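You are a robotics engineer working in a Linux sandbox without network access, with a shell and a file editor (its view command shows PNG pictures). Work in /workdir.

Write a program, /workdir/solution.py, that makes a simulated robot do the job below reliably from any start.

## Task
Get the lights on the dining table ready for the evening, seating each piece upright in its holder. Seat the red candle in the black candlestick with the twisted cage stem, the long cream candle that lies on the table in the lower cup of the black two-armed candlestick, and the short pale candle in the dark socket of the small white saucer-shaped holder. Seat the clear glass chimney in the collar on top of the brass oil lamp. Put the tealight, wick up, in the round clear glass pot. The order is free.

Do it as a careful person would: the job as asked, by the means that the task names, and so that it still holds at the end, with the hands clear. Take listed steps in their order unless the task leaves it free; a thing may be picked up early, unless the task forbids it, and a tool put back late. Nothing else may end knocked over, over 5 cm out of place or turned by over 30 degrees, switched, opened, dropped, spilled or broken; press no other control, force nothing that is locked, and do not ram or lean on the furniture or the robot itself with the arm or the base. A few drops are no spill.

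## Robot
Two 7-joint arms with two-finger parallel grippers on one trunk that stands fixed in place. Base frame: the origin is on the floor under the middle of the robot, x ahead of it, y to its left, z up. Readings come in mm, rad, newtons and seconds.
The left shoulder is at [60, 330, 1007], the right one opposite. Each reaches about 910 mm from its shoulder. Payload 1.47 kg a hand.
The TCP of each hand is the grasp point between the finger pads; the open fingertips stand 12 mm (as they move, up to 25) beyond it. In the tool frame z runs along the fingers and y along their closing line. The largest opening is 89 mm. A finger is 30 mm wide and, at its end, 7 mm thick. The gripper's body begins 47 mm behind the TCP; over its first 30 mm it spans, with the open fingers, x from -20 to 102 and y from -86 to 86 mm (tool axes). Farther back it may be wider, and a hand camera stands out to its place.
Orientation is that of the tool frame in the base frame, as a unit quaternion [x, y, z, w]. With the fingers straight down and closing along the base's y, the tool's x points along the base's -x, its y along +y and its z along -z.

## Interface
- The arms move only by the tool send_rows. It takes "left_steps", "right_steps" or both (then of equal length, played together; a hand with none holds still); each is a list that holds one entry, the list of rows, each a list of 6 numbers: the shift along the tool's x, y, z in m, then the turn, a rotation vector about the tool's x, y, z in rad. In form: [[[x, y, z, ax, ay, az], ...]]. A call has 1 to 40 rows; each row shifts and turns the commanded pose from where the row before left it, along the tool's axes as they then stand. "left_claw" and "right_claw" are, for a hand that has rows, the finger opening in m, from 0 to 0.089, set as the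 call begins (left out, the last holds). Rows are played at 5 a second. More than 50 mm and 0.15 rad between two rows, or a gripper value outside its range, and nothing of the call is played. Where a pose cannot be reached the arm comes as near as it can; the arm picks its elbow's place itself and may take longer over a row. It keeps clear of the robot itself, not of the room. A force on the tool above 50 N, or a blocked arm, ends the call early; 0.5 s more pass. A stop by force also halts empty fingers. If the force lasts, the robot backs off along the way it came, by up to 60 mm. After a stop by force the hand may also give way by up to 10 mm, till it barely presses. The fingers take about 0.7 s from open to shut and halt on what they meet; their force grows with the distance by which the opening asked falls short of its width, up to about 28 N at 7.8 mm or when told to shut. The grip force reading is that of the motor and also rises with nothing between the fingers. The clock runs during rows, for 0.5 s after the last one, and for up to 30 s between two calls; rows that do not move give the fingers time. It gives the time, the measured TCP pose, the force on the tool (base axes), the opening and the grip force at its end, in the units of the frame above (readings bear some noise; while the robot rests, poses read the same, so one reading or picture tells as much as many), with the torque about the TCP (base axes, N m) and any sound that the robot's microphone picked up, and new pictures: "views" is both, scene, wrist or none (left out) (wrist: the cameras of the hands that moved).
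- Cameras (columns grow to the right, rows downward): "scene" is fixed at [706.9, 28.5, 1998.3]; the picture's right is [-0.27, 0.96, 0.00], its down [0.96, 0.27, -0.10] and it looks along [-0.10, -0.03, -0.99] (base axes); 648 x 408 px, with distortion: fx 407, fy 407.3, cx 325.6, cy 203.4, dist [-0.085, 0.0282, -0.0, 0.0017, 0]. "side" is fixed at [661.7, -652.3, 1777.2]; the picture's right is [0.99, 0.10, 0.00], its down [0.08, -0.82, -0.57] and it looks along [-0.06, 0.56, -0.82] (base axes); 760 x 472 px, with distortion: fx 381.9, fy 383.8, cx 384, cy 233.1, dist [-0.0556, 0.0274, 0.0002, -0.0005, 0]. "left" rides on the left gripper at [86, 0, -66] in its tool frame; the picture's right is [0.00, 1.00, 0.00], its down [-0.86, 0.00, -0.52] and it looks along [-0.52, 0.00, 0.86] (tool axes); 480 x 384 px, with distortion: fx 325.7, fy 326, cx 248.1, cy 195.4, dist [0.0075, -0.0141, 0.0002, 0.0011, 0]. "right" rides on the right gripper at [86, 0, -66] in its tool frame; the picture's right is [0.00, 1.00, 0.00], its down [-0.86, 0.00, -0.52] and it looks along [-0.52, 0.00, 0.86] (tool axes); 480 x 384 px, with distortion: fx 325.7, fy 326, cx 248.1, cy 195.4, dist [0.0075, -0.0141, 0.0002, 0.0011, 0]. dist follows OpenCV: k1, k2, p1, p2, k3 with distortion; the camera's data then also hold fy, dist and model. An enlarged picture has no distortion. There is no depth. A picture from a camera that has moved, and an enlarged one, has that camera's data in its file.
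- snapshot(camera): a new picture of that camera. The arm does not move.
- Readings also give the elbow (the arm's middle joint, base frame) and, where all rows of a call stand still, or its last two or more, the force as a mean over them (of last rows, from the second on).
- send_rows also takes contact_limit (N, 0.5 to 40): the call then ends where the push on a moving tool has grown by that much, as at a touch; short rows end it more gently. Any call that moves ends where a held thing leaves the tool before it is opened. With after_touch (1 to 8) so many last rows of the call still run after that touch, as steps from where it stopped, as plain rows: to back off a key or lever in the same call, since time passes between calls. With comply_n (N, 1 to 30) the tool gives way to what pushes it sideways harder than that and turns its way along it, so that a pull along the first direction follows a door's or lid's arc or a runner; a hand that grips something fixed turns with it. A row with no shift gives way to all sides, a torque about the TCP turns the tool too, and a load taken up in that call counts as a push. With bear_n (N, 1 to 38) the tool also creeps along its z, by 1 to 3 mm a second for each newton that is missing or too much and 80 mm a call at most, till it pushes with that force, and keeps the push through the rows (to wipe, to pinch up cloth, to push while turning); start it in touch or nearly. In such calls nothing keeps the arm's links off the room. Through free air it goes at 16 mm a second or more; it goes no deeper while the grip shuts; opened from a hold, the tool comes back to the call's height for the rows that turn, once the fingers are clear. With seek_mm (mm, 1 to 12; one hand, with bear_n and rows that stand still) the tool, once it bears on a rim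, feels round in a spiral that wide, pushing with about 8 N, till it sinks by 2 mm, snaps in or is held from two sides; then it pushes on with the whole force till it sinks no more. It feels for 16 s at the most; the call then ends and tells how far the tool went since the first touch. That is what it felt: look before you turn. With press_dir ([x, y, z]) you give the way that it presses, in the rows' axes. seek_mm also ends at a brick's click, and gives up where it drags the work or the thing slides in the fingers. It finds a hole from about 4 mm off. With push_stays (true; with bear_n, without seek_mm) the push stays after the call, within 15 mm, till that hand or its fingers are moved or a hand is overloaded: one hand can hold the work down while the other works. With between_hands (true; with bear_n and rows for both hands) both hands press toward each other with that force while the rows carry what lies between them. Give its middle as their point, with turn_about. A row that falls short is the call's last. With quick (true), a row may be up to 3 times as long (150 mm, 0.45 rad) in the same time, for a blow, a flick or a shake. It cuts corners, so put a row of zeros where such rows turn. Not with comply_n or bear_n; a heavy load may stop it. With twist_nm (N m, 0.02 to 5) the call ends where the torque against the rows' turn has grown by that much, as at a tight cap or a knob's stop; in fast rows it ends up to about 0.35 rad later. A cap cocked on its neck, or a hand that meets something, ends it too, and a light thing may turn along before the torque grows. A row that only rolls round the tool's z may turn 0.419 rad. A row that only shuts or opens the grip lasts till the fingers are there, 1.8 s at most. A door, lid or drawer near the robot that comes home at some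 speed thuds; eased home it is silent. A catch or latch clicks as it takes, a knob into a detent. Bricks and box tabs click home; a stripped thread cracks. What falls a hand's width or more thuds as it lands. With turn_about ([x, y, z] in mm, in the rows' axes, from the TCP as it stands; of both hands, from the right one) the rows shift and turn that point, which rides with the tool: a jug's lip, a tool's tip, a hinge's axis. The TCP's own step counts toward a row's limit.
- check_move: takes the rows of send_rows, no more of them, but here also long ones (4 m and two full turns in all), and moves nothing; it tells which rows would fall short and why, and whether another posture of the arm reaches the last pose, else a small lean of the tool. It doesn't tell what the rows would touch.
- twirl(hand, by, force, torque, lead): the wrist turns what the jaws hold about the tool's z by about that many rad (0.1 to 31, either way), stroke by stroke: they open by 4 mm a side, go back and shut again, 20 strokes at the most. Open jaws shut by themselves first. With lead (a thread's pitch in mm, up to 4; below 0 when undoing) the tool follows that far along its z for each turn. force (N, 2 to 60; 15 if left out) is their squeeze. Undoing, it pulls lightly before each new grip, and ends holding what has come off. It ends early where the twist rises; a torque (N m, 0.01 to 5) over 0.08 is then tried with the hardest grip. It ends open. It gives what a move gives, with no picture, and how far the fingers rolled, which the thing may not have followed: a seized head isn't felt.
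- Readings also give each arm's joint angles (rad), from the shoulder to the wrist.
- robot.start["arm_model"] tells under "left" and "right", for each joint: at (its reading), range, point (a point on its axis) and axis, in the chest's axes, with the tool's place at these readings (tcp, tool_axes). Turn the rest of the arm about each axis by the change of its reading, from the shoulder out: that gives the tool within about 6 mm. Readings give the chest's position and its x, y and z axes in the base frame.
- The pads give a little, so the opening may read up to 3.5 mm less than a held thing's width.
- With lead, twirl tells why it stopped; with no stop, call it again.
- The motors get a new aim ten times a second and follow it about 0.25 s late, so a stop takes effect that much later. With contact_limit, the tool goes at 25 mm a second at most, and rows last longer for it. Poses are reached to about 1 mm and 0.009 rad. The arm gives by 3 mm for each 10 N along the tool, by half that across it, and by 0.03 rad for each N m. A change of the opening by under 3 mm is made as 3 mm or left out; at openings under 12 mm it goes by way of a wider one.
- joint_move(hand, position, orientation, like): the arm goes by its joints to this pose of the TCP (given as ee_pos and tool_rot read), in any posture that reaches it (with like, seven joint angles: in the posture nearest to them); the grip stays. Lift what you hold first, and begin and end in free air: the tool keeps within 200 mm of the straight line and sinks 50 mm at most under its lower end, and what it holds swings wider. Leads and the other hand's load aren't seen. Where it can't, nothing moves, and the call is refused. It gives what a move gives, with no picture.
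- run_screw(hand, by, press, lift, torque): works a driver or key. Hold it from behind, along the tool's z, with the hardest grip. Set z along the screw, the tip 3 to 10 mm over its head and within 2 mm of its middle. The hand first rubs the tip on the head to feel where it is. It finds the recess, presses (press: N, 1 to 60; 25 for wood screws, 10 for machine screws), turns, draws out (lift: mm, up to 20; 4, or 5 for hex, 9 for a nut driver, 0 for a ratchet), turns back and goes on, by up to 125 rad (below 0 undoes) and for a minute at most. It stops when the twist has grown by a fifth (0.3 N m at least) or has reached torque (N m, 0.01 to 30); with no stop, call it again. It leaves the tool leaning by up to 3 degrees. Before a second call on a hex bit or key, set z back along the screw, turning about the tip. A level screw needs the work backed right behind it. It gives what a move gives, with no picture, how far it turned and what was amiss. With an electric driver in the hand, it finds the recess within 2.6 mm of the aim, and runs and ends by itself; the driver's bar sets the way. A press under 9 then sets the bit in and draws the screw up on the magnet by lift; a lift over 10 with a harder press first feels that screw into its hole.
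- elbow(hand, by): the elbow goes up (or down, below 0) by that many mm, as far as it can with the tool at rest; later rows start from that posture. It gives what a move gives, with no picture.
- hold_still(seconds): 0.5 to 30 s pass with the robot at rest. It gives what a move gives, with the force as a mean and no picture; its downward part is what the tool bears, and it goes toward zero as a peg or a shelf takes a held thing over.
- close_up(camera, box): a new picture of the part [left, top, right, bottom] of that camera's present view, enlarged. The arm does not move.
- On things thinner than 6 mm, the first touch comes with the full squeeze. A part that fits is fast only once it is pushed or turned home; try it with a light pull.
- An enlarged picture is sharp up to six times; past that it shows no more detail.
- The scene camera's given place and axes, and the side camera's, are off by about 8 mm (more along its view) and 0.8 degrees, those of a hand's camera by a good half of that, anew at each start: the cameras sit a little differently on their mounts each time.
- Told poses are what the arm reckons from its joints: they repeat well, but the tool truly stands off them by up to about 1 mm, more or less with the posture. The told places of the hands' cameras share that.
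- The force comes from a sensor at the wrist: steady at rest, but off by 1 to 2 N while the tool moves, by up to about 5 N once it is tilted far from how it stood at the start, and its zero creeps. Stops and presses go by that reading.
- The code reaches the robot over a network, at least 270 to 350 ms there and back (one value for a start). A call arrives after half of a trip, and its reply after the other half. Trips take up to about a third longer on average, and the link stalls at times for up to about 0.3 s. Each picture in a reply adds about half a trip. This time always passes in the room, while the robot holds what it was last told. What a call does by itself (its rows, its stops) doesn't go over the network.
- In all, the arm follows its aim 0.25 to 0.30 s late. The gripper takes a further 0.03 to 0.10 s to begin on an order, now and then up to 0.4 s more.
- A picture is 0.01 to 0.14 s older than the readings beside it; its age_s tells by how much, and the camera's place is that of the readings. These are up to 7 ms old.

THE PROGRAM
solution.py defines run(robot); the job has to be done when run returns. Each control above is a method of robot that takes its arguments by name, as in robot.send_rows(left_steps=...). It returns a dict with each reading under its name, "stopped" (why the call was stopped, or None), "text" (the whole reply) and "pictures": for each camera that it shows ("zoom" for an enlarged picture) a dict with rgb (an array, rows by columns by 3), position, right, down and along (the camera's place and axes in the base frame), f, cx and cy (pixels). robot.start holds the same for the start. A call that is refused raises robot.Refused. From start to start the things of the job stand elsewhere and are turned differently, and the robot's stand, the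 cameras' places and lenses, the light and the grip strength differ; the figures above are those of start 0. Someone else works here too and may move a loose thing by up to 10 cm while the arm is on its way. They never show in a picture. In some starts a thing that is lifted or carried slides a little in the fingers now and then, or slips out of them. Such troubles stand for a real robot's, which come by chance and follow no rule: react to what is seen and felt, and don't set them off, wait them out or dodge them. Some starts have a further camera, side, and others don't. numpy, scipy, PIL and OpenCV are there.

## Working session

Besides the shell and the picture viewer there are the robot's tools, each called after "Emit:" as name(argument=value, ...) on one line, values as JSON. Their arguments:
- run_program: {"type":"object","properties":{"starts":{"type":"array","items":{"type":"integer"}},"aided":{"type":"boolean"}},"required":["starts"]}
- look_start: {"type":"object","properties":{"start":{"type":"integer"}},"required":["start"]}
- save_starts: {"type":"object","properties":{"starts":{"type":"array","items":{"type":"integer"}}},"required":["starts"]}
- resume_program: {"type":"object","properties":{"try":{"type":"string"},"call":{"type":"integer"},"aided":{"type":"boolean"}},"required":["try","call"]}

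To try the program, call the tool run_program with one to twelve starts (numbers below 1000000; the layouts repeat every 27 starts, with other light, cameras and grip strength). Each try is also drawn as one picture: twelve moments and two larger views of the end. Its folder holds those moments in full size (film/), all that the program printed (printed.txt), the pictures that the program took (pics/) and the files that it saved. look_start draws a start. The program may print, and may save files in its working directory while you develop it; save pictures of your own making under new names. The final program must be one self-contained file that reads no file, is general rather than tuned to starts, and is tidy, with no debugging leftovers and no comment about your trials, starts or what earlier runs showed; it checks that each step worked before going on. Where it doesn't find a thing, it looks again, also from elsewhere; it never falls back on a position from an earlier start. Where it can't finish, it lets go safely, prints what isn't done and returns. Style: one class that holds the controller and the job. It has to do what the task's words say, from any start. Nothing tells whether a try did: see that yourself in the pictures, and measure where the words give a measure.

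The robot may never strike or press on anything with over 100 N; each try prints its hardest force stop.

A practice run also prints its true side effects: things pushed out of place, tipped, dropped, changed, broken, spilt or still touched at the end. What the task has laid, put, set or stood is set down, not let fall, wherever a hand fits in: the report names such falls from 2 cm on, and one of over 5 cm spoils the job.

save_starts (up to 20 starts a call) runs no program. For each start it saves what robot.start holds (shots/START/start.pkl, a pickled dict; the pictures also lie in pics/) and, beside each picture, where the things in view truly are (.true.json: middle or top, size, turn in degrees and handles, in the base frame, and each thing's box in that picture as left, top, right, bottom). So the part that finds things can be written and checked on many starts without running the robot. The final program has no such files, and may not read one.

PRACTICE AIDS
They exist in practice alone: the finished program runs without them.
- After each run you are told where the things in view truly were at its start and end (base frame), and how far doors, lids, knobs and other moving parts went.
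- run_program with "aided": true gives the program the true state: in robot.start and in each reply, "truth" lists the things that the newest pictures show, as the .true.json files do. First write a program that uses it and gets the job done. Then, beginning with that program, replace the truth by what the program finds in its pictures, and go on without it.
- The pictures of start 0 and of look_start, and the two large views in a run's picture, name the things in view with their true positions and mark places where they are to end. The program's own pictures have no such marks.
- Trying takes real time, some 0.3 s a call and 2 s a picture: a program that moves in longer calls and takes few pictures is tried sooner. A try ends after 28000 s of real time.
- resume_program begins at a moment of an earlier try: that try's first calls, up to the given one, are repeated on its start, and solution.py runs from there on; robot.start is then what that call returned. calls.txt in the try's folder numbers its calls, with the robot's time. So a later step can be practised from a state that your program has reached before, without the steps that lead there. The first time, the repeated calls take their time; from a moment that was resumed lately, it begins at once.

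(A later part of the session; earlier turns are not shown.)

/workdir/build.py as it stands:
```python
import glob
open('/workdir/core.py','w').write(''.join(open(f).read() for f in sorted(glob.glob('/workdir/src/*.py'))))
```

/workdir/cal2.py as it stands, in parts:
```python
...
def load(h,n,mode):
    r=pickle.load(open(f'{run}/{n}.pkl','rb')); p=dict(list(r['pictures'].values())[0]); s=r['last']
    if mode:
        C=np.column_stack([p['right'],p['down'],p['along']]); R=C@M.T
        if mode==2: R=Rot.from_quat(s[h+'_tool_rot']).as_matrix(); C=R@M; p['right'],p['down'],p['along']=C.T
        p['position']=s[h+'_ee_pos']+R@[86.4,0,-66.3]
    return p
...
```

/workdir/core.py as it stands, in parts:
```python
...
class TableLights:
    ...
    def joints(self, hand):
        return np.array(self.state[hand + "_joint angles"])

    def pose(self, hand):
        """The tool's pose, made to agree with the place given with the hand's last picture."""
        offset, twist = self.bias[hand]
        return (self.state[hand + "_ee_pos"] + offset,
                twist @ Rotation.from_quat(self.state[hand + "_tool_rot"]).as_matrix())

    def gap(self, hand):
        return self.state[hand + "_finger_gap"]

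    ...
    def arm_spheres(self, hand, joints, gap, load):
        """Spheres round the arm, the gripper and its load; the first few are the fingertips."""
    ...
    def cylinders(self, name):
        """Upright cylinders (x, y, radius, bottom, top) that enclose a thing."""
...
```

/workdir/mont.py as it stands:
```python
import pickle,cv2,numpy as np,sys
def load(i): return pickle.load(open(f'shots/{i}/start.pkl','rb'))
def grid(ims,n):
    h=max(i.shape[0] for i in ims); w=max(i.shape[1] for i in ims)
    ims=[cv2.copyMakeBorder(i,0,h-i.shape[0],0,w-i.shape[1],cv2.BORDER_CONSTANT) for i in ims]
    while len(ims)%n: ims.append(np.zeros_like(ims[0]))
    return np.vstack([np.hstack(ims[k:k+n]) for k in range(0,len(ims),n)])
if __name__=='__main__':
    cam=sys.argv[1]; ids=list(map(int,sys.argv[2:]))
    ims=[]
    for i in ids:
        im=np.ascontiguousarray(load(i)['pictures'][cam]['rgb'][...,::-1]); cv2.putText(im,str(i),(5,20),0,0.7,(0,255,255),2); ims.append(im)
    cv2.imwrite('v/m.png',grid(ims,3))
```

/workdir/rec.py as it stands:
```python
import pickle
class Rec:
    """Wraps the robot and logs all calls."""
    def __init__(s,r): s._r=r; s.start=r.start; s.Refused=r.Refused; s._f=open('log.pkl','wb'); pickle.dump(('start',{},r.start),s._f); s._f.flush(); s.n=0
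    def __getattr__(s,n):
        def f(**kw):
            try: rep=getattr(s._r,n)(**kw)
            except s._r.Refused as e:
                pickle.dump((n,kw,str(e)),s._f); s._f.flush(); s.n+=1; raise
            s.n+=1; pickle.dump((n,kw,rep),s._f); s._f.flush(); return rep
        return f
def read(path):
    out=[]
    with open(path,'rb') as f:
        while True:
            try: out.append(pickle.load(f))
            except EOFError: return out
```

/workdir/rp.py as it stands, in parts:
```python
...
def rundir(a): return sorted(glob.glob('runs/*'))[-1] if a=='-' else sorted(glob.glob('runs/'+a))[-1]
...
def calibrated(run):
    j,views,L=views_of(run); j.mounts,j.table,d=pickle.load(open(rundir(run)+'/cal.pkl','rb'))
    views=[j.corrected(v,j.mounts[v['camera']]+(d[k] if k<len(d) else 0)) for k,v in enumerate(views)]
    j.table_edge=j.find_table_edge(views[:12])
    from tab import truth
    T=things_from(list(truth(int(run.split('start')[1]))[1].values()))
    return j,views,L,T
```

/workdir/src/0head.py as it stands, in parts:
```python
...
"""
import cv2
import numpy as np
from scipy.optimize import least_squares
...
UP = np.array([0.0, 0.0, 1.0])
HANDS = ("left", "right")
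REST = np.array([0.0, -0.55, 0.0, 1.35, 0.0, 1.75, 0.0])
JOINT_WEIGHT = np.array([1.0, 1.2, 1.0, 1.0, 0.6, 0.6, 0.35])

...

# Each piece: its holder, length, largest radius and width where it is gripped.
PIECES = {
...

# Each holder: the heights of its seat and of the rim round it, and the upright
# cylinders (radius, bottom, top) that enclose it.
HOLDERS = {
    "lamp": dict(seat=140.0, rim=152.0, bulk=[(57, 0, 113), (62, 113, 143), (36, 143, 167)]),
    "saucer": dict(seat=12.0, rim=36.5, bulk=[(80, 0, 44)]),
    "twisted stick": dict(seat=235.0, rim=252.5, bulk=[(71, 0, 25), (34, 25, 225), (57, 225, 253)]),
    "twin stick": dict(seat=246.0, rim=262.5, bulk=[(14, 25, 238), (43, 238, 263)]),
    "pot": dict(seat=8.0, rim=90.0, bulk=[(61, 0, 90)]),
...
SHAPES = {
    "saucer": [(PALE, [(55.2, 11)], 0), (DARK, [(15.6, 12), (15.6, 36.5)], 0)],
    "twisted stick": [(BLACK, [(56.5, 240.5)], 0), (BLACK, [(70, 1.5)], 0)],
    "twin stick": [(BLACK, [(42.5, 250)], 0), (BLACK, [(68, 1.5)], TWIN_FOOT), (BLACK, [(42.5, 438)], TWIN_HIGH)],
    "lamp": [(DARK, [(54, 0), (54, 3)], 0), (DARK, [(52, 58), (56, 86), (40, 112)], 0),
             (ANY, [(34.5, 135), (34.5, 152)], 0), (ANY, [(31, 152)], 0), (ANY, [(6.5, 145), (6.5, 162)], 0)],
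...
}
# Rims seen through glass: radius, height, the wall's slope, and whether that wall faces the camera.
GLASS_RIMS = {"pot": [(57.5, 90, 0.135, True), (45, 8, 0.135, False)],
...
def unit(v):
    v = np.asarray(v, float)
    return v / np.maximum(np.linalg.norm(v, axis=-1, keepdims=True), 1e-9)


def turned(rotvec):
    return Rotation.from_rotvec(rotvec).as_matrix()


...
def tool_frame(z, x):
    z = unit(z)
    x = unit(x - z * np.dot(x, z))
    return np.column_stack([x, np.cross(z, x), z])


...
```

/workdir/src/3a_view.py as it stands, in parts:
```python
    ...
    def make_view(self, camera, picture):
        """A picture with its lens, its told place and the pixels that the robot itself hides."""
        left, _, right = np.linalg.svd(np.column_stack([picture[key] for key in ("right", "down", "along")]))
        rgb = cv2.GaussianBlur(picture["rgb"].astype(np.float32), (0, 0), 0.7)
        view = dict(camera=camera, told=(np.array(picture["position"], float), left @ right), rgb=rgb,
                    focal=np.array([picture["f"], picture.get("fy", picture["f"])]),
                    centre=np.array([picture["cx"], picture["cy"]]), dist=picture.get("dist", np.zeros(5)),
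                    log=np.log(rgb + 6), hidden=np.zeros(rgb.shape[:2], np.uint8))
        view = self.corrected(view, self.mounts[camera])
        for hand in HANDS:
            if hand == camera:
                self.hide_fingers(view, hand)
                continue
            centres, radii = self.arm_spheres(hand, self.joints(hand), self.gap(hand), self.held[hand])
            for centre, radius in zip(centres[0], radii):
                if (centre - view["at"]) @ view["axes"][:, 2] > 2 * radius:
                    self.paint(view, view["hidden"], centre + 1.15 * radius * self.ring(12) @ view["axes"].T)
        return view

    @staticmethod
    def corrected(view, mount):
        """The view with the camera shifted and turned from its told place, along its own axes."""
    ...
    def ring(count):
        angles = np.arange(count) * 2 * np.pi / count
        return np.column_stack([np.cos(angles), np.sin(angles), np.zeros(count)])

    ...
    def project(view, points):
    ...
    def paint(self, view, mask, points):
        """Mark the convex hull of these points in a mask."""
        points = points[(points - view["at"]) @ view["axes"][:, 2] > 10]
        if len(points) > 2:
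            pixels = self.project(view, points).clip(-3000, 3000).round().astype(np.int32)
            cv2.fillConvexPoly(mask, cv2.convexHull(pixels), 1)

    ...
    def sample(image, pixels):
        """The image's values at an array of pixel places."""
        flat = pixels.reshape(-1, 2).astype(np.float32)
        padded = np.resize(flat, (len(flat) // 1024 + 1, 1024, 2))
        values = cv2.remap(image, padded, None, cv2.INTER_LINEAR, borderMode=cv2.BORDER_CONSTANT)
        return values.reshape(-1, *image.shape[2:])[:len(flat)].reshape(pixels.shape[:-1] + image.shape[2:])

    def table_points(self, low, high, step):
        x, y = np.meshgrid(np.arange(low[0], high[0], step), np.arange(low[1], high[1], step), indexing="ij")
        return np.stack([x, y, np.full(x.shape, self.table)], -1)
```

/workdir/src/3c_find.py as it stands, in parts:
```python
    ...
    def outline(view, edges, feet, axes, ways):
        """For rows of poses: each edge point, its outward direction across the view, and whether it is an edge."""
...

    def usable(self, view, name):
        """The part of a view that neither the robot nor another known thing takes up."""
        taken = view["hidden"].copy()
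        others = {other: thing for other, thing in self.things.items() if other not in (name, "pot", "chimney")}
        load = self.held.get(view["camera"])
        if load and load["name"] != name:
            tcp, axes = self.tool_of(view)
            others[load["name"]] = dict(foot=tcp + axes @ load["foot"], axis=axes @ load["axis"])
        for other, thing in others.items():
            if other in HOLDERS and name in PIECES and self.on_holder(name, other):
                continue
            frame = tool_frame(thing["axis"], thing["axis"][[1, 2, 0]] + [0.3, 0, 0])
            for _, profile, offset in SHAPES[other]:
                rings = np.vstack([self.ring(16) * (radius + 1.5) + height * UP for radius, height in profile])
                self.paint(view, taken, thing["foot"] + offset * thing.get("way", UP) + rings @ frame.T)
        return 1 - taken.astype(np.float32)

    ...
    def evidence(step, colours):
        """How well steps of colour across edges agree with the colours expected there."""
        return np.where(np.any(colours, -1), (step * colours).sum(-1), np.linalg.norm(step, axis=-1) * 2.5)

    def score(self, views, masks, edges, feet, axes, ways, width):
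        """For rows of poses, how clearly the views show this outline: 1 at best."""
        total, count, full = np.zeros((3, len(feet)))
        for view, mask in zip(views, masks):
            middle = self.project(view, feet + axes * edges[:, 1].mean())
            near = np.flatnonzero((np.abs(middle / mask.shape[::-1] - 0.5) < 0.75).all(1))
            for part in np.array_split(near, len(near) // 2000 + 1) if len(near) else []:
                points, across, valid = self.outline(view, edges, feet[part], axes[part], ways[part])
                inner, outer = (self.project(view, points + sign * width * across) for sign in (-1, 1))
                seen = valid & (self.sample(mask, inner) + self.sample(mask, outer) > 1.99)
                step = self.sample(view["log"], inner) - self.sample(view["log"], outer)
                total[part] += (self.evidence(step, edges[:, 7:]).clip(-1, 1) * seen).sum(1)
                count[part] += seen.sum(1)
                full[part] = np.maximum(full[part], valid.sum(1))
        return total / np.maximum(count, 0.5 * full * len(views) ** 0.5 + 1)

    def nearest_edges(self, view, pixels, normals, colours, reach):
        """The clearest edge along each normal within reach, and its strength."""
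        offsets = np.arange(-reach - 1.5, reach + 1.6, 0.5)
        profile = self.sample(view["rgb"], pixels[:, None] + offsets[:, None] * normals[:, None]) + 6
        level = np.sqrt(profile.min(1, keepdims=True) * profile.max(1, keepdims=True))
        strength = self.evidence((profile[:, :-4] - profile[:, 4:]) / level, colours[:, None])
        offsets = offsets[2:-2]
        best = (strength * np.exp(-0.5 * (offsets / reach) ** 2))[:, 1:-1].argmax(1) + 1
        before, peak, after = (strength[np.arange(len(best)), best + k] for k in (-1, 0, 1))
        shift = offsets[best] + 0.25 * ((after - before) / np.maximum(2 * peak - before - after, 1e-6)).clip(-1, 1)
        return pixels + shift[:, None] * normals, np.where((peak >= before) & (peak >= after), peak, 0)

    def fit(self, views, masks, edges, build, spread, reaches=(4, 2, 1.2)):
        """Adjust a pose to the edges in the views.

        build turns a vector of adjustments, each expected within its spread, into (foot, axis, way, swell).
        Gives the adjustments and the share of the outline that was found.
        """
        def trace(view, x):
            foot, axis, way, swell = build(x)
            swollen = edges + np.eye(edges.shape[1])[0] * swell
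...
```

View /workdir/v/m.png

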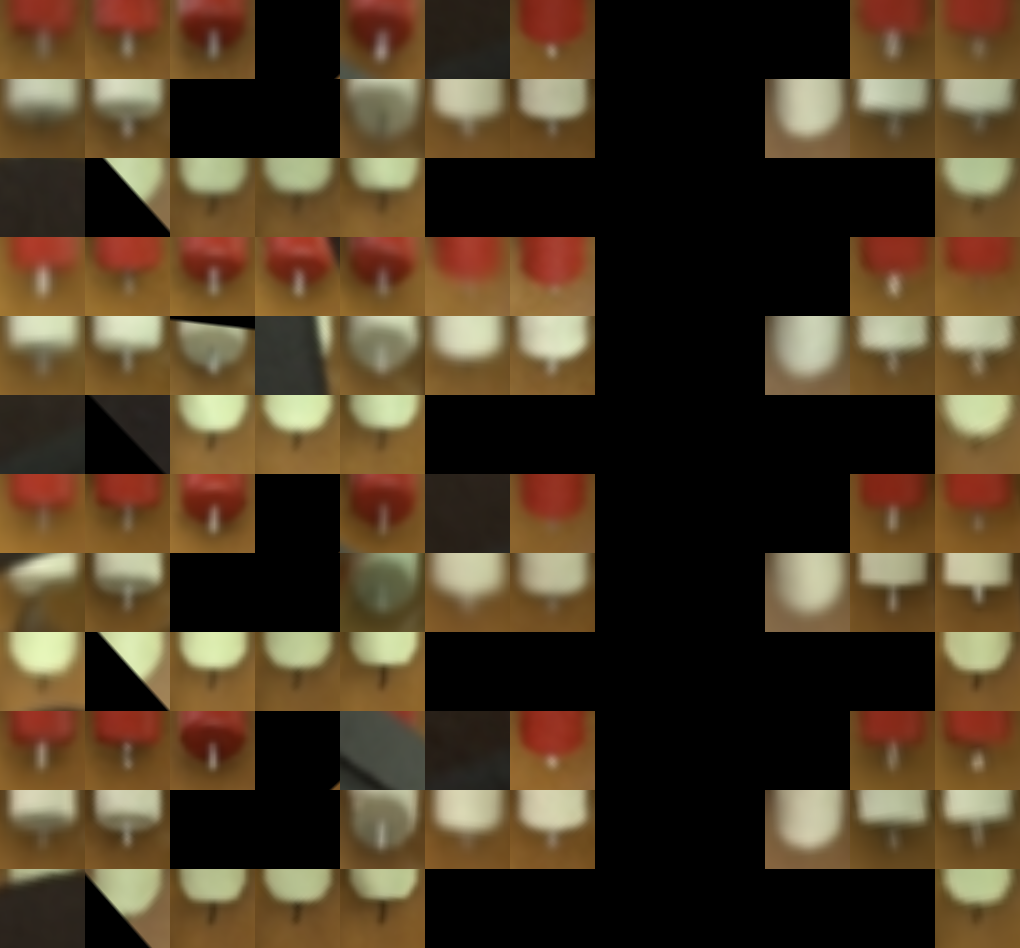

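```bash
cd /workdir && python3 - <<'EOF'
s=open('src/3c_find.py').read()
a=s.index('    def usable(')
b=s.index('    @staticmethod\n    def evidence')
s=s[:a]+'''    def carried(self, hand, pose=None):
        """A hand's load as a thing in the base frame."""
        (tcp, axes), load = pose or self.pose(hand), self.held[hand]
        return dict(foot=tcp + axes @ load["foot"], axis=axes @ load["axis"], way=UP)

    def usable(self, view, name, at=None):
        """The part of a view that is not taken up by the robot or by another thing, nearer than a point if given."""
        taken = view["hidden"].copy()
        depth = np.inf if at is None else np.linalg.norm(at - view["at"]) + 30
        for other, thing in {**self.things, **view["loads"]}.items():
            if other in (name, "pot", "chimney") or (at is not None and other == PIECES.get(name, {}).get("holder")):
                continue
            frame = tool_frame(thing["axis"], thing["axis"][[1, 2, 0]] + [0.3, 0, 0])
            for _, profile, offset in SHAPES[other]:
                rings = np.vstack([self.ring(16) * (radius + 1.5) + height * UP for radius, height in profile])
                points = thing["foot"] + offset * thing["way"] + rings @ frame.T
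                if np.linalg.norm(points - view["at"], axis=1).min() < depth:
                    self.paint(view, taken, points)
        return 1 - taken.astype(np.float32)

'''+s[b:]
a=s.index('    def score(')
b=s.index('    def nearest_edges')
s=s[:a]+'''    def score(self, views, masks, edges, feet, axes, ways, width):
        """For rows of poses, how clearly the views show this outline (1 at best), and how many outlines they see."""
        total, count, full = np.zeros((3, len(feet)))
        for view, mask in zip(views, masks):
            ends = self.project(view, feet + axes * np.percentile(edges[:, 1], [0, 50, 100])[:, None, None])
            near = np.flatnonzero((np.abs(ends / mask.shape[::-1] - 0.5) < 0.7).all(2).any(0))
            for part in np.array_split(near, len(near) // 2000 + 1) if len(near) else []:
                points, across, valid = self.outline(view, edges, feet[part], axes[part], ways[part])
                inner, outer = (self.project(view, points + sign * width * across) for sign in (-1, 1))
                seen = valid & (self.sample(mask, inner) + self.sample(mask, outer) > 1.99)
                step = self.sample(view["log"], inner) - self.sample(view["log"], outer)
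                total[part] += (self.evidence(step, edges[:, 7:]).clip(-1, 1) * seen).sum(1)
                count[part] += seen.sum(1)
                full[part] = np.maximum(full[part], valid.sum(1))
        return total / np.maximum(count, 0.45 * full * len(views) ** 0.5 + 1), count / np.maximum(full, 1)

'''+s[b:]
a=s.index('    def fit(')
s=s[:a]+'''    def fit(self, views, parts, spread, hand=None, reaches=(5, 2.5, 1.2, 1.2)):
        """Adjust poses to the edges in the views, in the frame of this hand's camera if a hand is named.

        Each part is (edge table, masks, build), where build turns a vector of adjustments, each expected
        within its spread, into (foot, axis, way, swell). Each view may also be a little out of place.
        Gives the adjustments and, for each part, the share of its outline that was found.
        """
        count = len(spread)
        slack = [0.25 if view["camera"] == hand else 2.5 if hand else 0.8 for view in views]
        spread = np.r_[spread, np.repeat(slack, 3)]

        def trace(k, edges, build, x):
            foot, axis, way, swell = build(x[:count] * spread[:count])
            foot = foot + slack[k] * x[count + 3 * k:count + 3 * k + 3]
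            swollen = edges + np.eye(edges.shape[1])[0] * swell
            points, across, valid = self.outline(views[k], swollen, foot[None], axis[None], way[None])
            pixels = self.project(views[k], points[0])
            return pixels, self.project(views[k], points[0] + across[0]) - pixels, valid[0]

        x, shares = np.zeros(len(spread)), np.zeros(len(parts))
        for reach in reaches:
            errors, slopes, owners, expected = [], [], [], np.ones(len(parts))
            for (p, (edges, masks, build)), k in product(enumerate(parts), range(len(views))):
                pixels, normals, valid = trace(k, edges, build, x)
                valid &= self.sample(masks[k], pixels + normals) + self.sample(masks[k], pixels - normals) > 1.99
                if valid.sum() < 6:
                    continue
                expected[p] += valid.sum()
                scale, normals = np.median(np.linalg.norm(normals[valid], axis=1)), unit(normals)
                found, strength = self.nearest_edges(views[k], pixels, normals, edges[:, 7:], max(2, reach * scale))
                valid &= strength > 0.2
                weights = normals * np.sqrt(strength.clip(0, 1))[:, None] / np.hypot(0.4, 0.3 * scale)
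                rows = np.zeros((len(pixels), len(x)))
                for i in (*range(count), *range(count + 3 * k, count + 3 * k + 3)):
                    moved = trace(k, edges, build, x + 1e-3 * np.eye(len(x))[i])[0]
                    rows[:, i] = ((moved - pixels) * weights).sum(1) / 1e-3
                errors.append(((pixels - found) * weights).sum(1)[valid])
                slopes.append(rows[valid])
                owners += [p] * valid.sum()
            if len(owners) < 10:
                return np.zeros(count), np.zeros(len(parts))
            errors, slopes, change = np.concatenate(errors), np.vstack(slopes), np.zeros(len(x))
            for loose in np.geomspace(1.5 * reach, 1, 8):
                weight = 0.3 / (1 + ((errors + slopes @ change) / loose) ** 2)
                change = -np.linalg.solve(slopes.T * weight @ slopes + np.eye(len(x)), slopes.T * weight @ errors + x)
            x = x + change
            shares = np.bincount(owners, np.abs(errors + slopes @ change) < 2, len(parts)) / expected
        return (x * spread)[:count], shares

    # ---------------------------------------------------------------- finding things

    def resting(self, name, places, angles, lying):
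        """Feet, axes and directions of a thing that stands or lies with its middle over these table points."""
        ways = np.column_stack([np.cos(angles), np.sin(angles), 0 * angles])
        if not lying:
            return places, np.tile(UP, (len(places), 1)), ways
        height, slope = PIECES[name]["lying"]
        axes = unit(ways + slope * UP)
        return places + height * UP - PIECES[name]["length"] / 2 * axes, axes, ways

    @staticmethod
    def middle(name, thing):
        return thing["foot"] + PIECES.get(name, {}).get("length", 0) / 2 * thing["axis"]

    def search(self, name, views, low, high, lying):
        """The best-looking place of a thing on the table within a rectangle: (score, thing)."""
        edges, masks = self.edges[name], [self.usable(view, name) for view in views]

        def rate(places, angles, edges, width):
            return self.score(views, masks, edges, *self.resting(name, places, angles, lying), width)[0]

        places = self.table_points(np.maximum(low, (self.table_edge, -2000)), high, 6).reshape(-1, 3)
        for other in self.things:
            for x, y, radius, bottom, _ in self.cylinders(other) if other != name else []:
                if bottom < self.table + 5:
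                    places = places[np.hypot(places[:, 0] - x, places[:, 1] - y) > min(radius, 50) + 4]
        if not len(places):
            return 0.0, None
        angles = np.zeros(len(places))
        if lying or name == "twin stick":
            core = edges[edges[:, 6] == 0]
            if lying:
                core = core[core[:, 5] < 0]
                core = core[np.abs(core[:, 1] - PIECES[name]["length"] / 2) < 40][::3]
            tried = np.arange(0, 2 * np.pi if name == "chimney" else np.pi, np.pi / 14) if lying else [0]
            first = np.max([rate(places, angles + angle, core, 4) for angle in tried], 0)
            places = places[np.argsort(-first)[:150 if lying else 40]]
            turns = np.arange(0, 2 * np.pi if name in ("twin stick", "chimney") else np.pi, np.pi / 36)
            places, angles = np.repeat(places, len(turns), 0), np.tile(turns, len(places))
        scores = rate(places, angles, edges[::3] if len(edges) > 60 else edges, 4)
        picks = []
        for _ in range(6):
            picks.append(scores.argmax())
            scores[np.linalg.norm(places - places[picks[-1]], axis=1) < 15] = -1
        steps = np.arange(-4.5, 5, 1.5)
        nudges = np.array(list(product(steps, steps, (-0.03, 0, 0.03) if lying else (0,))))
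        places = (places[picks][:, None] + nudges * [1, 1, 0]).reshape(-1, 3)
        angles = (angles[picks][:, None] + nudges[:, 2]).ravel()
        scores = rate(places, angles, edges, 2)
        best = scores.argmax()
        return scores[best], dict(zip(POSE, (part[best] for part in self.resting(name, places, angles, lying))))

    def nudged(self, name, thing, shift, turn):
        """A thing shifted, and turned about its middle."""
        axis, way = thing["axis"] @ turned(turn).T, thing["way"] @ turned(turn).T
        return dict(foot=self.middle(name, thing) + shift - self.middle(name, dict(foot=0, axis=axis)),
                    axis=axis, way=way)

    def refine(self, name, thing, views, hand=None, loose=False):
        """A thing's pose adjusted to the views, flat on the table unless loose: (share of the outline, thing)."""
        def build(x):
            return *self.nudged(name, thing, x[:3], x[3:6]).values(), x[6]

        masks = [self.usable(view, name, thing["foot"]) for view in views]
        spread = [6, 6, 4, 0.08, 0.08, 0.08, 0.2] if loose else [6, 6, 1, 1e-5, 1e-5, 0.06, 0.2]
        x, shares = self.fit(views, [(self.visible_edges(name, thing), masks, build)], spread, hand)
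        if not loose:
            x[2:5] = 0
        return shares[0], self.nudged(name, thing, x[:3], x[3:6])

    def in_holder(self, name, thing):
        """Whether a piece's foot is within the rim of its holder."""
        holder = PIECES.get(name, {}).get("holder")
        if holder not in self.things:
            return False
        offset = thing["foot"] - self.things[holder]["foot"]
        return (np.hypot(*offset[:2]) < (45 if holder == "pot" else 10)
                and HOLDERS[holder]["seat"] - 8 < offset[2] < HOLDERS[holder]["rim"])

    def visible_edges(self, name, thing):
        """A thing's edge table without what its holder hides."""
        edges = self.edges[name]
        if name == "tealight" or not self.in_holder(name, thing):
            return edges
        return edges[edges[:, 1] > 25]

    def rate(self, name, thing, views):
        """How clearly the views show a thing in this pose, and how many of its outlines they see."""
        masks = [self.usable(view, name, thing["foot"]) for view in views]
        return np.ravel(self.score(views, masks, self.visible_edges(name, thing),
                                   *(thing[key][None] for key in POSE), 2))

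    def wick_contrast(self, name, end, outward, views):
        """How clearly the views show a thin line that stands out from this end of a candle."""
        contrasts = [0.0]
        for view in views:
            across = unit(np.cross(outward, view["at"] - end))
            points = end + np.arange(2, 6.1, 0.5)[:, None, None] * outward + np.arange(-5, 5.1, 0.5)[:, None] * across
            pixels = self.project(view, points)
            if self.sample(self.usable(view, name, end), pixels).min() > 0.99:
                shade = self.sample(view["log"], pixels)
                left, right = shade[:, 6:-6] - shade[:, :-12], shade[:, 6:-6] - shade[:, 12:]
                ridge = np.maximum(np.minimum(left, right), np.minimum(-left, -right))
                contrasts.append(np.median(ridge, 0).max())
        return np.mean(sorted(contrasts)[-2:])

    def wick_forward(self, name, thing, views):
        """The candle with its axis toward its wick, or None where the views do not tell."""
        top = thing["foot"] + PIECES[name]["length"] * thing["axis"]
        ahead = self.wick_contrast(name, top, thing["axis"], views)
        behind = self.wick_contrast(name, thing["foot"], -thing["axis"], views)
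        if abs(ahead - behind) < 0.06 + 0.5 * min(ahead, behind):
            return None
        return thing if ahead > behind else dict(foot=top, axis=-thing["axis"], way=-thing["way"])

    def find(self, name, views, around=None, hand=None):
        """Look for a thing in the views, on the whole table or around a point; gives it, or None."""
        low, high = (self.table_edge, -600), (self.table_edge + 520, 560)
        if around is not None:
            low, high = around[:2] - 125, around[:2] + 125
        for lying in PIECES.get(name, {}).get("rests", (False,)):
            score, thing = self.search(name, views, low, high, lying)
            if score > CLEAR[name]:
                return self.refine(name, thing, views, hand)[1]
        return None

'''
open('src/3c_find.py','w').write(s)

s=open('src/3a_view.py').read()
s=s.replace('''log=np.log(rgb + 6), hidden=np.zeros(rgb.shape[:2], np.uint8))''','''log=np.log(rgb + 6), hidden=np.zeros(rgb.shape[:2], np.uint8),
                    loads={load["name"]: self.carried(hand) for hand, load in self.held.items() if load})''')
s=s.replace("self.arm_spheres(hand, self.joints(hand), self.gap(hand), self.held[hand])\n            for centre","self.arm_spheres(hand, self.joints(hand), self.gap(hand), None)\n            for centre")
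open('src/3a_view.py','w').write(s)

s=open('src/0head.py').read()
s=s.replace('import cv2\n','from itertools import product\n\nimport cv2\n')
s=s.replace('HANDS = ("left", "right")\n','HANDS = ("left", "right")\nPOSE = ("foot", "axis", "way")\n')
a=s.index('# Each piece:'); b=s.index('# Each holder')
s=s[:a]+'''# Each piece: its holder, length, largest radius and width where it is gripped; whether it is likelier to be
# found lying or standing; and the height of its middle and the slope of its axis when it lies.
CANDLE = dict(radius=11.0, width=22.0, rests=(True, False), lying=(11.0, 0.0))
PIECES = {
    "chimney": dict(holder="lamp", length=170.0, radius=35.0, width=46.0, rests=(False, True), lying=(30.0, -0.12)),
    "short candle": dict(CANDLE, holder="saucer", length=130.0),
    "red candle": dict(CANDLE, holder="twisted stick", length=200.0),
    "cream candle": dict(CANDLE, holder="twin stick", length=200.0),
    "tealight": dict(holder="pot", length=15.0, radius=18.5, width=37.0, rests=(False,)),
}

'''+s[b:]
s=s.replace('# Rims seen through glass','''# The score from which a thing counts as found, in the order of looking: what is plain to see comes first.
CLEAR = {"saucer": 0.5, "twisted stick": 0.45, "twin stick": 0.45, "lamp": 0.35, "red candle": 0.6,
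         "cream candle": 0.75, "short candle": 0.75, "tealight": 0.65, "pot": 0.35, "chimney": 0.33}
# Rims seen through glass''')
open('src/0head.py','w').write(s)
EOF
python3 build.py; cat > t5.py <<'EOF'
from rp import *
sub=eval(sys.argv[1])
for run in sys.argv[2:]:
    j,views,L,T=calibrated(run); print(run); views=[views[k] for k in sub]
    for n in CLEAR:
        t=time.time()
        sc,th=j.search(n,views,(j.table_edge,-600),(j.table_edge+520,560),'candle' in n)
        t1=time.time()-t
        sh,th=j.refine(n,th,views)
        err=j.middle(n,th)-j.middle(n,T[n]); w=''
        if 'candle' in n: w=np.array([j.wick_contrast(n,th['foot']+PIECES[n]['length']*th['axis'],th['axis'],views),j.wick_contrast(n,th['foot'],-th['axis'],views)])
        j.things[n]=th
        print(f'  {n:14} {sc:.2f} {sh:.2f}',j.rate(n,th,views),err,round(np.degrees(np.arctan2(th['way'][1],th['way'][0])),1),f'{t1:.1f} {time.time()-t:.1f}',w)
    print('  false:',end=' ')
    for n in CLEAR:
        th=j.things[n]; vs=[]
        for v in views:
            v=dict(v,hidden=v['hidden'].copy())
            P=np.vstack([[x,y,0]+j.ring(12)*(r+3)+z*UP for x,y,r,b,tp in j.cylinders(n) for z in (b,tp)]); j.paint(v,v['hidden'],P); vs.append(v)
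        print(n,round(j.search(n,vs,(j.table_edge,-600),(j.table_edge+520,560),'candle' in n)[0],2),end=', ')
    print()
    if len(sub)==12: pickle.dump(j.things,open(rundir(run)+'/things.pkl','wb'))
EOF
(python3 t5.py 'range(12)' 008_start0 009_start4 > v/a.txt &  python3 t5.py '[10,11]' 008_start0 008_start1 009_start{3,4,5} > v/b.txt; wait); cat v/a.txt v/b.txt
```

```text
008_start0
  saucer         0.98 0.84 [0.98 7.4 ] [ 1.31  0.4  -1.41] -0.0 2.3 2.4 
  twisted stick  0.63 0.65 [0.65 4.68] [ 1.61  0.61 -1.41] -0.0 2.7 2.8 
  twin stick     0.54 0.66 [0.63 4.48] [ 1.78  0.02 -1.41] -39.1 2.2 2.3 
  lamp           0.57 0.37 [0.56 6.05] [ 1.08  0.1  -1.41] -0.0 8.8 9.1 
  red candle     0.94 0.71 [0.95 6.11] [ 1.17 -0.26 -0.41] 90.0 7.3 7.5 [0.92 0.07]
  cream candle   1.00 0.79 [1.   7.34] [ 1.14 -0.22 -0.41] 90.0 7.1 7.3 [0.49 0.06]
  short candle   1.00 0.71 [0.97 5.54] [ 1.14  0.85 -0.41] 90.0 6.6 6.7 [0.24 0.02]
  tealight       0.97 0.60 [0.96 5.35] [ 1.18 -0.3  -1.41] -0.0 1.2 1.3 
  pot            0.70 0.54 [0.69 6.27] [ 1.96  0.03 -1.41] -0.0 5.0 5.1 
  chimney        0.64 0.57 [0.63 6.41] [ 1.18  0.36 -1.41] 0.0 3.8 3.9 
  false: saucer 0.19, twisted stick 0.14, twin stick 0.1, lamp 0.27, red candle 0.24, cream candle 0.34, short candle 0.32, tealight 0.26, pot 0.24, chimney 0.45, 
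009_start4
  saucer         0.98 0.83 [0.98 6.39] [ 1.67  2.88 -2.92] -0.0 2.0 2.1 
  twisted stick  0.72 0.67 [0.73 4.06] [ 1.57  3.89 -2.92] 0.0 2.0 2.1 
  twin stick     0.62 0.57 [0.61 4.25] [ 2.54  3.07 -2.92] -39.1 1.9 2.0 
  lamp           0.57 0.36 [0.58 6.05] [ 2.32  2.25 -2.92] -0.0 7.2 7.4 
  red candle     0.98 0.79 [0.99 6.08] [ 2.14  1.25 -1.92] 90.3 6.7 6.9 [1.13 0.07]
  cream candle   0.99 0.78 [0.99 7.12] [ 2.67  1.3  -1.92] 90.2 5.4 5.5 [1.04 0.04]
  short candle   0.99 0.73 [0.97 5.52] [ 0.69  2.55 -1.92] 90.2 5.1 5.2 [0.46 0.05]
  tealight       0.97 0.59 [0.92 5.5 ] [ 4.73  0.78 -2.92] 0.0 1.3 1.4 
  pot            0.69 0.47 [0.69 6.3 ] [ 4.13  1.85 -2.92] -0.0 4.4 4.6 
  chimney        0.57 0.57 [0.54 5.88] [ 1.98  2.22 -2.92] 0.0 3.3 3.5 
  false: saucer 0.18, twisted stick 0.15, twin stick 0.16, lamp 0.28, red candle 0.27, cream candle 0.35, short candle 0.3, tealight 0.24, pot 0.24, chimney 0.42, 
008_start0
  saucer         0.99 0.94 [0.99 2.  ] [ 1.36  0.5  -1.41] 0.0 0.4 0.5 
  twisted stick  0.55 0.56 [0.56 1.59] [ 1.76  0.96 -1.41] 0.0 0.4 0.5 
  twin stick     0.63 0.67 [0.66 1.89] [ 2.11  0.56 -1.41] -39.1 0.6 0.6 
  lamp           0.73 0.40 [0.67 2.  ] [ 1.5   0.26 -1.41] -0.0 2.0 2.0 
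  red candle     0.95 0.71 [0.95 2.  ] [ 1.42  0.21 -0.41] 90.0 1.5 1.5 [0.47 0.02]
  cream candle   1.00 0.79 [1. 2.] [ 1.28  0.22 -0.41] 90.1 1.3 1.4 [0.43 0.02]
  short candle   1.00 0.62 [1.   1.08] [ 0.91 -1.6  -0.41] 90.1 1.2 1.2 [0.02 0.01]
  tealight       0.98 0.57 [0.97 1.  ] [ 1.59 -0.18 -1.41] -0.0 0.2 0.3 
  pot            0.81 0.50 [0.82 1.88] [ 2.37  0.17 -1.41] -0.0 0.9 0.9 
  chimney        0.46 0.00 [0.46 0.6 ] [157.   171.5   -1.41] 0.0 0.7 0.7 
  false: saucer 0.22, twisted stick 0.22, twin stick 0.23, lamp 0.41, red candle 0.33, cream candle 0.43, short candle 0.42, tealight 0.31, pot 0.37, chimney 0.44, 
008_start1
  saucer         1.00 0.87 [0.99 1.76] [ 1.06 -0.25 -0.48] -0.0 0.4 0.5 
  twisted stick  0.55 0.49 [0.55 1.  ] [ 1.21 -0.16 -0.48] -0.0 0.5 0.5 
  twin stick     0.71 0.72 [0.71 1.89] [ 1.   -0.57 -0.48] -39.5 0.6 0.7 
  lamp           0.73 0.46 [0.73 2.  ] [ 1.23  0.15 -0.48] -0.0 1.8 1.9 
  red candle     0.94 0.71 [0.94 2.  ] [ 1.87 -0.04  0.52] 89.9 1.3 1.3 [0.46 0.03]
  cream candle   1.00 0.78 [1.   1.97] [ 1.33 -1.94  0.52] 90.0 1.4 1.4 [0.12 0.03]
  short candle   1.00 0.81 [0.98 1.62] [ 1.29 -0.24  0.52] 90.0 1.3 1.3 [0.1  0.02]
  tealight       1.00 0.76 [0.99 1.  ] [ 1.6   0.31 -0.48] -0.0 0.2 0.3 
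  pot            0.82 0.63 [0.78 2.  ] [ 1.11 -0.35 -0.48] -0.0 0.9 0.9 
  chimney        0.65 0.55 [0.65 2.  ] [ 1.24 -0.49 -0.48] 0.0 0.7 0.7 
  false: saucer 0.2, twisted stick 0.14, twin stick 0.16, lamp 0.41, red candle 0.27, cream candle 0.33, short candle 0.41, tealight 0.32, pot 0.33, chimney 0.64, 
009_start3
  saucer         0.99 0.90 [0.99 1.  ] [ 1.51  0.59 -1.45] 0.0 0.4 0.4 
  twisted stick  0.62 0.73 [0.63 1.  ] [ 2.22  0.11 -1.45] -0.0 0.4 0.4 
  twin stick     0.74 0.71 [0.76 1.11] [ 2.1   1.   -1.45] -39.3 0.5 0.5 
  lamp           0.52 0.29 [0.51 2.  ] [-3.74 -5.14 -1.45] 0.0 1.5 1.6 
  red candle     0.99 0.83 [0.99 2.  ] [ 0.8  -0.38 -0.45] 89.9 1.2 1.2 [0.39 0.04]
  cream candle   1.00 0.84 [1. 2.] [ 0.73  0.16 -0.45] 89.9 1.3 1.4 [0.58 0.01]
  short candle   0.99 0.73 [0.88 1.  ] [ 1.69 -2.32 -0.45] 89.8 1.3 1.3 [0.01 0.01]
  tealight       1.00 0.72 [1.  1.4] [-0.1   0.15 -1.45] 0.0 0.2 0.3 
  pot            0.77 0.57 [0.75 2.  ] [ 0.2  -0.5  -1.45] -0.0 0.8 0.9 
  chimney        0.61 0.58 [0.61 1.65] [ 1.39  0.46 -1.45] 0.0 0.6 0.7 
  false: saucer 0.32, twisted stick 0.22, twin stick 0.23, lamp 0.44, red candle 0.32, cream candle 0.54, short candle 0.55, tealight 0.48, pot 0.53, chimney 0.45, 
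009_start4
  saucer         0.99 0.84 [0.99 1.  ] [ 1.52  3.12 -2.92] 0.0 0.4 0.4 
  twisted stick  0.63 0.54 [0.64 1.  ] [ 1.78  4.47 -2.92] 0.0 0.4 0.4 
  twin stick     0.57 0.53 [0.57 1.67] [ 2.48  3.3  -2.92] -39.0 0.5 0.6 
  lamp           0.74 0.40 [0.71 2.  ] [ 2.62  2.52 -2.92] 0.0 1.6 1.7 
  red candle     1.00 0.72 [1. 2.] [ 2.51  1.47 -1.92] 90.3 1.3 1.3 [0.68 0.01]
  cream candle   1.00 0.85 [1.   1.96] [ 2.87  1.9  -1.92] 90.3 1.2 1.2 [1.04 0.03]
  short candle   1.00 0.71 [0.97 1.  ] [ 0.58  2.31 -1.92] 90.3 1.2 1.2 [ 0.18 -0.  ]
  tealight       0.98 0.52 [0.99 1.  ] [ 4.89  1.07 -2.92] 0.0 0.2 0.3 
  pot            0.88 0.55 [0.89 1.48] [ 3.82  2.39 -2.92] -0.0 0.9 0.9 
  chimney        0.54 0.56 [0.44 1.98] [ 1.96  2.26 -2.92] 0.0 0.6 0.7 
  false: saucer 0.25, twisted stick 0.2, twin stick 0.24, lamp 0.58, red candle 0.48, cream candle 0.14, short candle 0.72, tealight 0.38, pot 0.41, chimney 0.45, 
009_start5
  saucer         0.99 0.90 [0.98 1.  ] [ 0.57 -0.07 -0.6 ] -0.0 0.3 0.3 
  twisted stick  0.57 0.56 [0.58 1.  ] [ 0.43  0.26 -0.6 ] -0.0 0.3 0.3 
  twin stick     0.72 0.68 [0.73 1.63] [ 0.89  0.5  -0.6 ] -39.6 0.5 0.5 
  lamp           0.69 0.39 [0.69 2.  ] [ 0.15  1.2  -0.6 ] -0.0 1.3 1.4 
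  red candle     0.94 0.67 [0.95 1.94] [1.1  0.02 0.4 ] 90.0 1.1 1.2 [0.73 0.01]
  cream candle   0.99 0.71 [0.99 1.61] [ 1.   -1.22  0.4 ] 90.0 1.1 1.1 [0.33 0.  ]
  short candle   0.99 0.76 [0.99 1.  ] [ 0.47 -0.63  0.4 ] 90.1 1.0 1.1 [0.1  0.03]
  tealight       0.98 0.62 [0.97 1.  ] [ 1.52  1.27 -0.6 ] 0.0 0.2 0.2 
  pot            0.71 0.63 [0.67 1.  ] [ 1.13  0.63 -0.6 ] -0.0 0.7 0.7 
  chimney        0.36 0.22 [0.36 1.  ] [ 375.53 -446.64   -0.6 ] -0.0 0.6 0.6 
  false: saucer 0.21, twisted stick 0.18, twin stick 0.16, lamp 0.36, red candle 0.31, cream candle 0.5, short candle 0.45, tealight 0.4, pot 0.3, chimney 0.48, 
```

```bash
cd /workdir && cat > t9.py <<'EOF'
from rp import *
for run in ['008_start0','009_start4','009_start5','008_start1']:
    j,views,L,T=calibrated(run); F=pickle.load(open(rundir(run)+'/things.pkl','rb')); j.things=F
    for n in ('chimney','pot'):
        t=F[n]; e=j.edges[n]; S=[]
        for v in views:
            m=j.usable(v,n); p,a,ok=j.outline(v,e,t['foot'][None],t['axis'][None],t['way'][None])
            i,o=(j.project(v,p+s*2*a) for s in (-1,1)); seen=ok&(j.sample(m,i)+j.sample(m,o)>1.99)
            st=(j.sample(v['log'],i)-j.sample(v['log'],o))[0]
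            S.append(np.c_[st,e[:,7],e[:,5],e[:,1]][seen[0]])
        S=np.vstack(S)
        for lab,k in (('side',(S[:,3]<0)&(S[:,4]<0)),('ring',(S[:,3]<0)&(S[:,4]>0)),('thru',S[:,3]>0)):
            print(run,n,lab,k.sum(),*[np.percentile(S[k,c],[5,25,50,75,95]) for c in range(3)])
    n='chimney'; vs=[]
    for v in views:
        v=dict(v,hidden=v['hidden'].copy())
        P=np.vstack([[x,y,0]+j.ring(12)*(r+3)+z*UP for x,y,r,b,tp in j.cylinders(n) for z in (b,tp)]); j.paint(v,v['hidden'],P); vs.append(v)
    for sub in (vs,vs[10:]):
        sc,th=j.search(n,sub,(j.table_edge,-600),(j.table_edge+520,560),False); print('   false',sc,th['foot'],j.rate(n,th,sub),F[n]['foot'])
EOF
python3 t9.py
```

```text
008_start0 chimney side 147 [-0.47 -0.34 -0.08  0.15  0.39] [-0.41 -0.3  -0.07  0.1   0.34] [-0.45 -0.32 -0.15  0.02  0.16]
008_start0 chimney ring 314 [-0.55 -0.45 -0.33 -0.15  0.08] [-0.49 -0.38 -0.27 -0.12  0.08] [-0.4  -0.27 -0.18 -0.06  0.05]
008_start0 chimney thru 146 [0.02 0.09 0.13 0.21 0.36] [0.02 0.07 0.12 0.2  0.3 ] [-0.1   0.02  0.13  0.21  0.31]
008_start0 pot side 144 [-0.29 -0.26 -0.21 -0.14 -0.09] [-0.29 -0.25 -0.21 -0.14 -0.02] [-0.42 -0.33 -0.26 -0.17  0.23]
008_start0 pot ring 267 [-0.27 -0.14 -0.1  -0.07  0.03] [-0.24 -0.12 -0.09 -0.05  0.12] [-0.31 -0.15 -0.11 -0.05  0.27]
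008_start0 pot thru 310 [-0.12  0.02  0.07  0.17  0.35] [-0.13  0.02  0.07  0.19  0.33] [-0.21  0.02  0.11  0.28  0.48]
   false 0.45217288365154146 [805.5  297.   758.59] [0.45 1.62] [648.18 130.36 758.59]
   false 0.43739917157186037 [817.5  136.5  758.59] [0.44 0.63] [648.18 130.36 758.59]
009_start4 chimney side 135 [-0.45 -0.3  -0.    0.15  0.27] [-0.44 -0.3  -0.05  0.1   0.24] [-0.58 -0.37 -0.12 -0.05  0.1 ]
009_start4 chimney ring 278 [-0.66 -0.55 -0.4  -0.11  0.09] [-0.63 -0.51 -0.35 -0.07  0.11] [-0.55 -0.4  -0.24 -0.07  0.14]
009_start4 chimney thru 139 [-0.08  0.09  0.13  0.19  0.3 ] [-0.08  0.08  0.13  0.2   0.28] [-0.07  0.06  0.15  0.25  0.4 ]
009_start4 pot side 149 [-0.34 -0.24 -0.18 -0.13 -0.1 ] [-0.32 -0.23 -0.17 -0.11 -0.07] [-0.39 -0.3  -0.21 -0.14 -0.03]
009_start4 pot ring 273 [-0.33 -0.17 -0.11 -0.07  0.04] [-0.32 -0.14 -0.09 -0.05  0.11] [-0.43 -0.17 -0.13 -0.04  0.29]
009_start4 pot thru 303 [-0.14  0.02  0.06  0.15  0.34] [-0.14  0.01  0.06  0.16  0.34] [-0.24  0.01  0.09  0.22  0.45]
   false 0.4212405619683204 [828.5  265.5  757.08] [0.42 1.57] [644.98  64.22 757.08]
   false 0.4536853590510527 [1029.5  -207.    757.08] [0.45 0.64] [644.98  64.22 757.08]
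009_start5 chimney side 96 [-0.51 -0.22  0.29  0.43  0.52] [-0.47 -0.13  0.21  0.39  0.48] [-0.52 -0.12  0.08  0.25  0.34]
009_start5 chimney ring 225 [-0.65 -0.54 -0.48 -0.2   0.13] [-0.61 -0.51 -0.43 -0.18  0.13] [-0.53 -0.42 -0.31 -0.14  0.14]
009_start5 chimney thru 104 [0.04 0.11 0.19 0.29 0.48] [0.   0.08 0.18 0.27 0.45] [-0.06  0.05  0.19  0.25  0.37]
009_start5 pot side 108 [-0.39 -0.28 -0.24 -0.17 -0.11] [-0.36 -0.29 -0.24 -0.18 -0.07] [-0.46 -0.36 -0.3  -0.21  0.04]
009_start5 pot ring 216 [-0.26 -0.13 -0.11 -0.08  0.02] [-0.25 -0.13 -0.1  -0.05  0.08] [-0.32 -0.18 -0.13 -0.07  0.19]
009_start5 pot thru 225 [-0.13  0.01  0.07  0.28  0.4 ] [-0.12  0.02  0.08  0.3   0.38] [-0.19  0.04  0.13  0.37  0.5 ]
   false 0.3999397597037071 [840.   58.5 759.4] [0.36 2.7 ] [557.69 146.86 759.31]
   false 0.7739627458088427 [1036.5  -45.   759.4] [0.77 0.61] [557.69 146.86 759.31]
008_start1 chimney side 146 [-0.48 -0.26 -0.06  0.14  0.37] [-0.42 -0.22 -0.05  0.1   0.31] [-0.51 -0.26 -0.11  0.01  0.23]
008_start1 chimney ring 325 [-0.61 -0.53 -0.42 -0.2   0.04] [-0.55 -0.47 -0.34 -0.17  0.03] [-0.48 -0.33 -0.23 -0.11  0.04]
008_start1 chimney thru 147 [-0.03  0.08  0.12  0.2   0.37] [-0.04  0.06  0.11  0.2   0.31] [-0.12  0.03  0.14  0.2   0.33]
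008_start1 pot side 144 [-0.41 -0.29 -0.23 -0.17 -0.11] [-0.39 -0.28 -0.23 -0.17 -0.08] [-0.52 -0.35 -0.28 -0.21 -0.09]
008_start1 pot ring 279 [-0.2  -0.12 -0.1  -0.08  0.04] [-0.17 -0.11 -0.09 -0.06  0.08] [-0.22 -0.15 -0.11 -0.04  0.19]
008_start1 pot thru 315 [-0.13  0.01  0.08  0.23  0.37] [-0.11  0.01  0.08  0.24  0.36] [-0.16  0.03  0.13  0.31  0.45]
   false 0.4004640317732288 [801.5  345.   759.52] [0.4  1.61] [587.13 190.71 759.43]
   false 0.6383035005174988 [678.5   18.   759.52] [0.35 1.13] [587.13 190.71 759.43]
```

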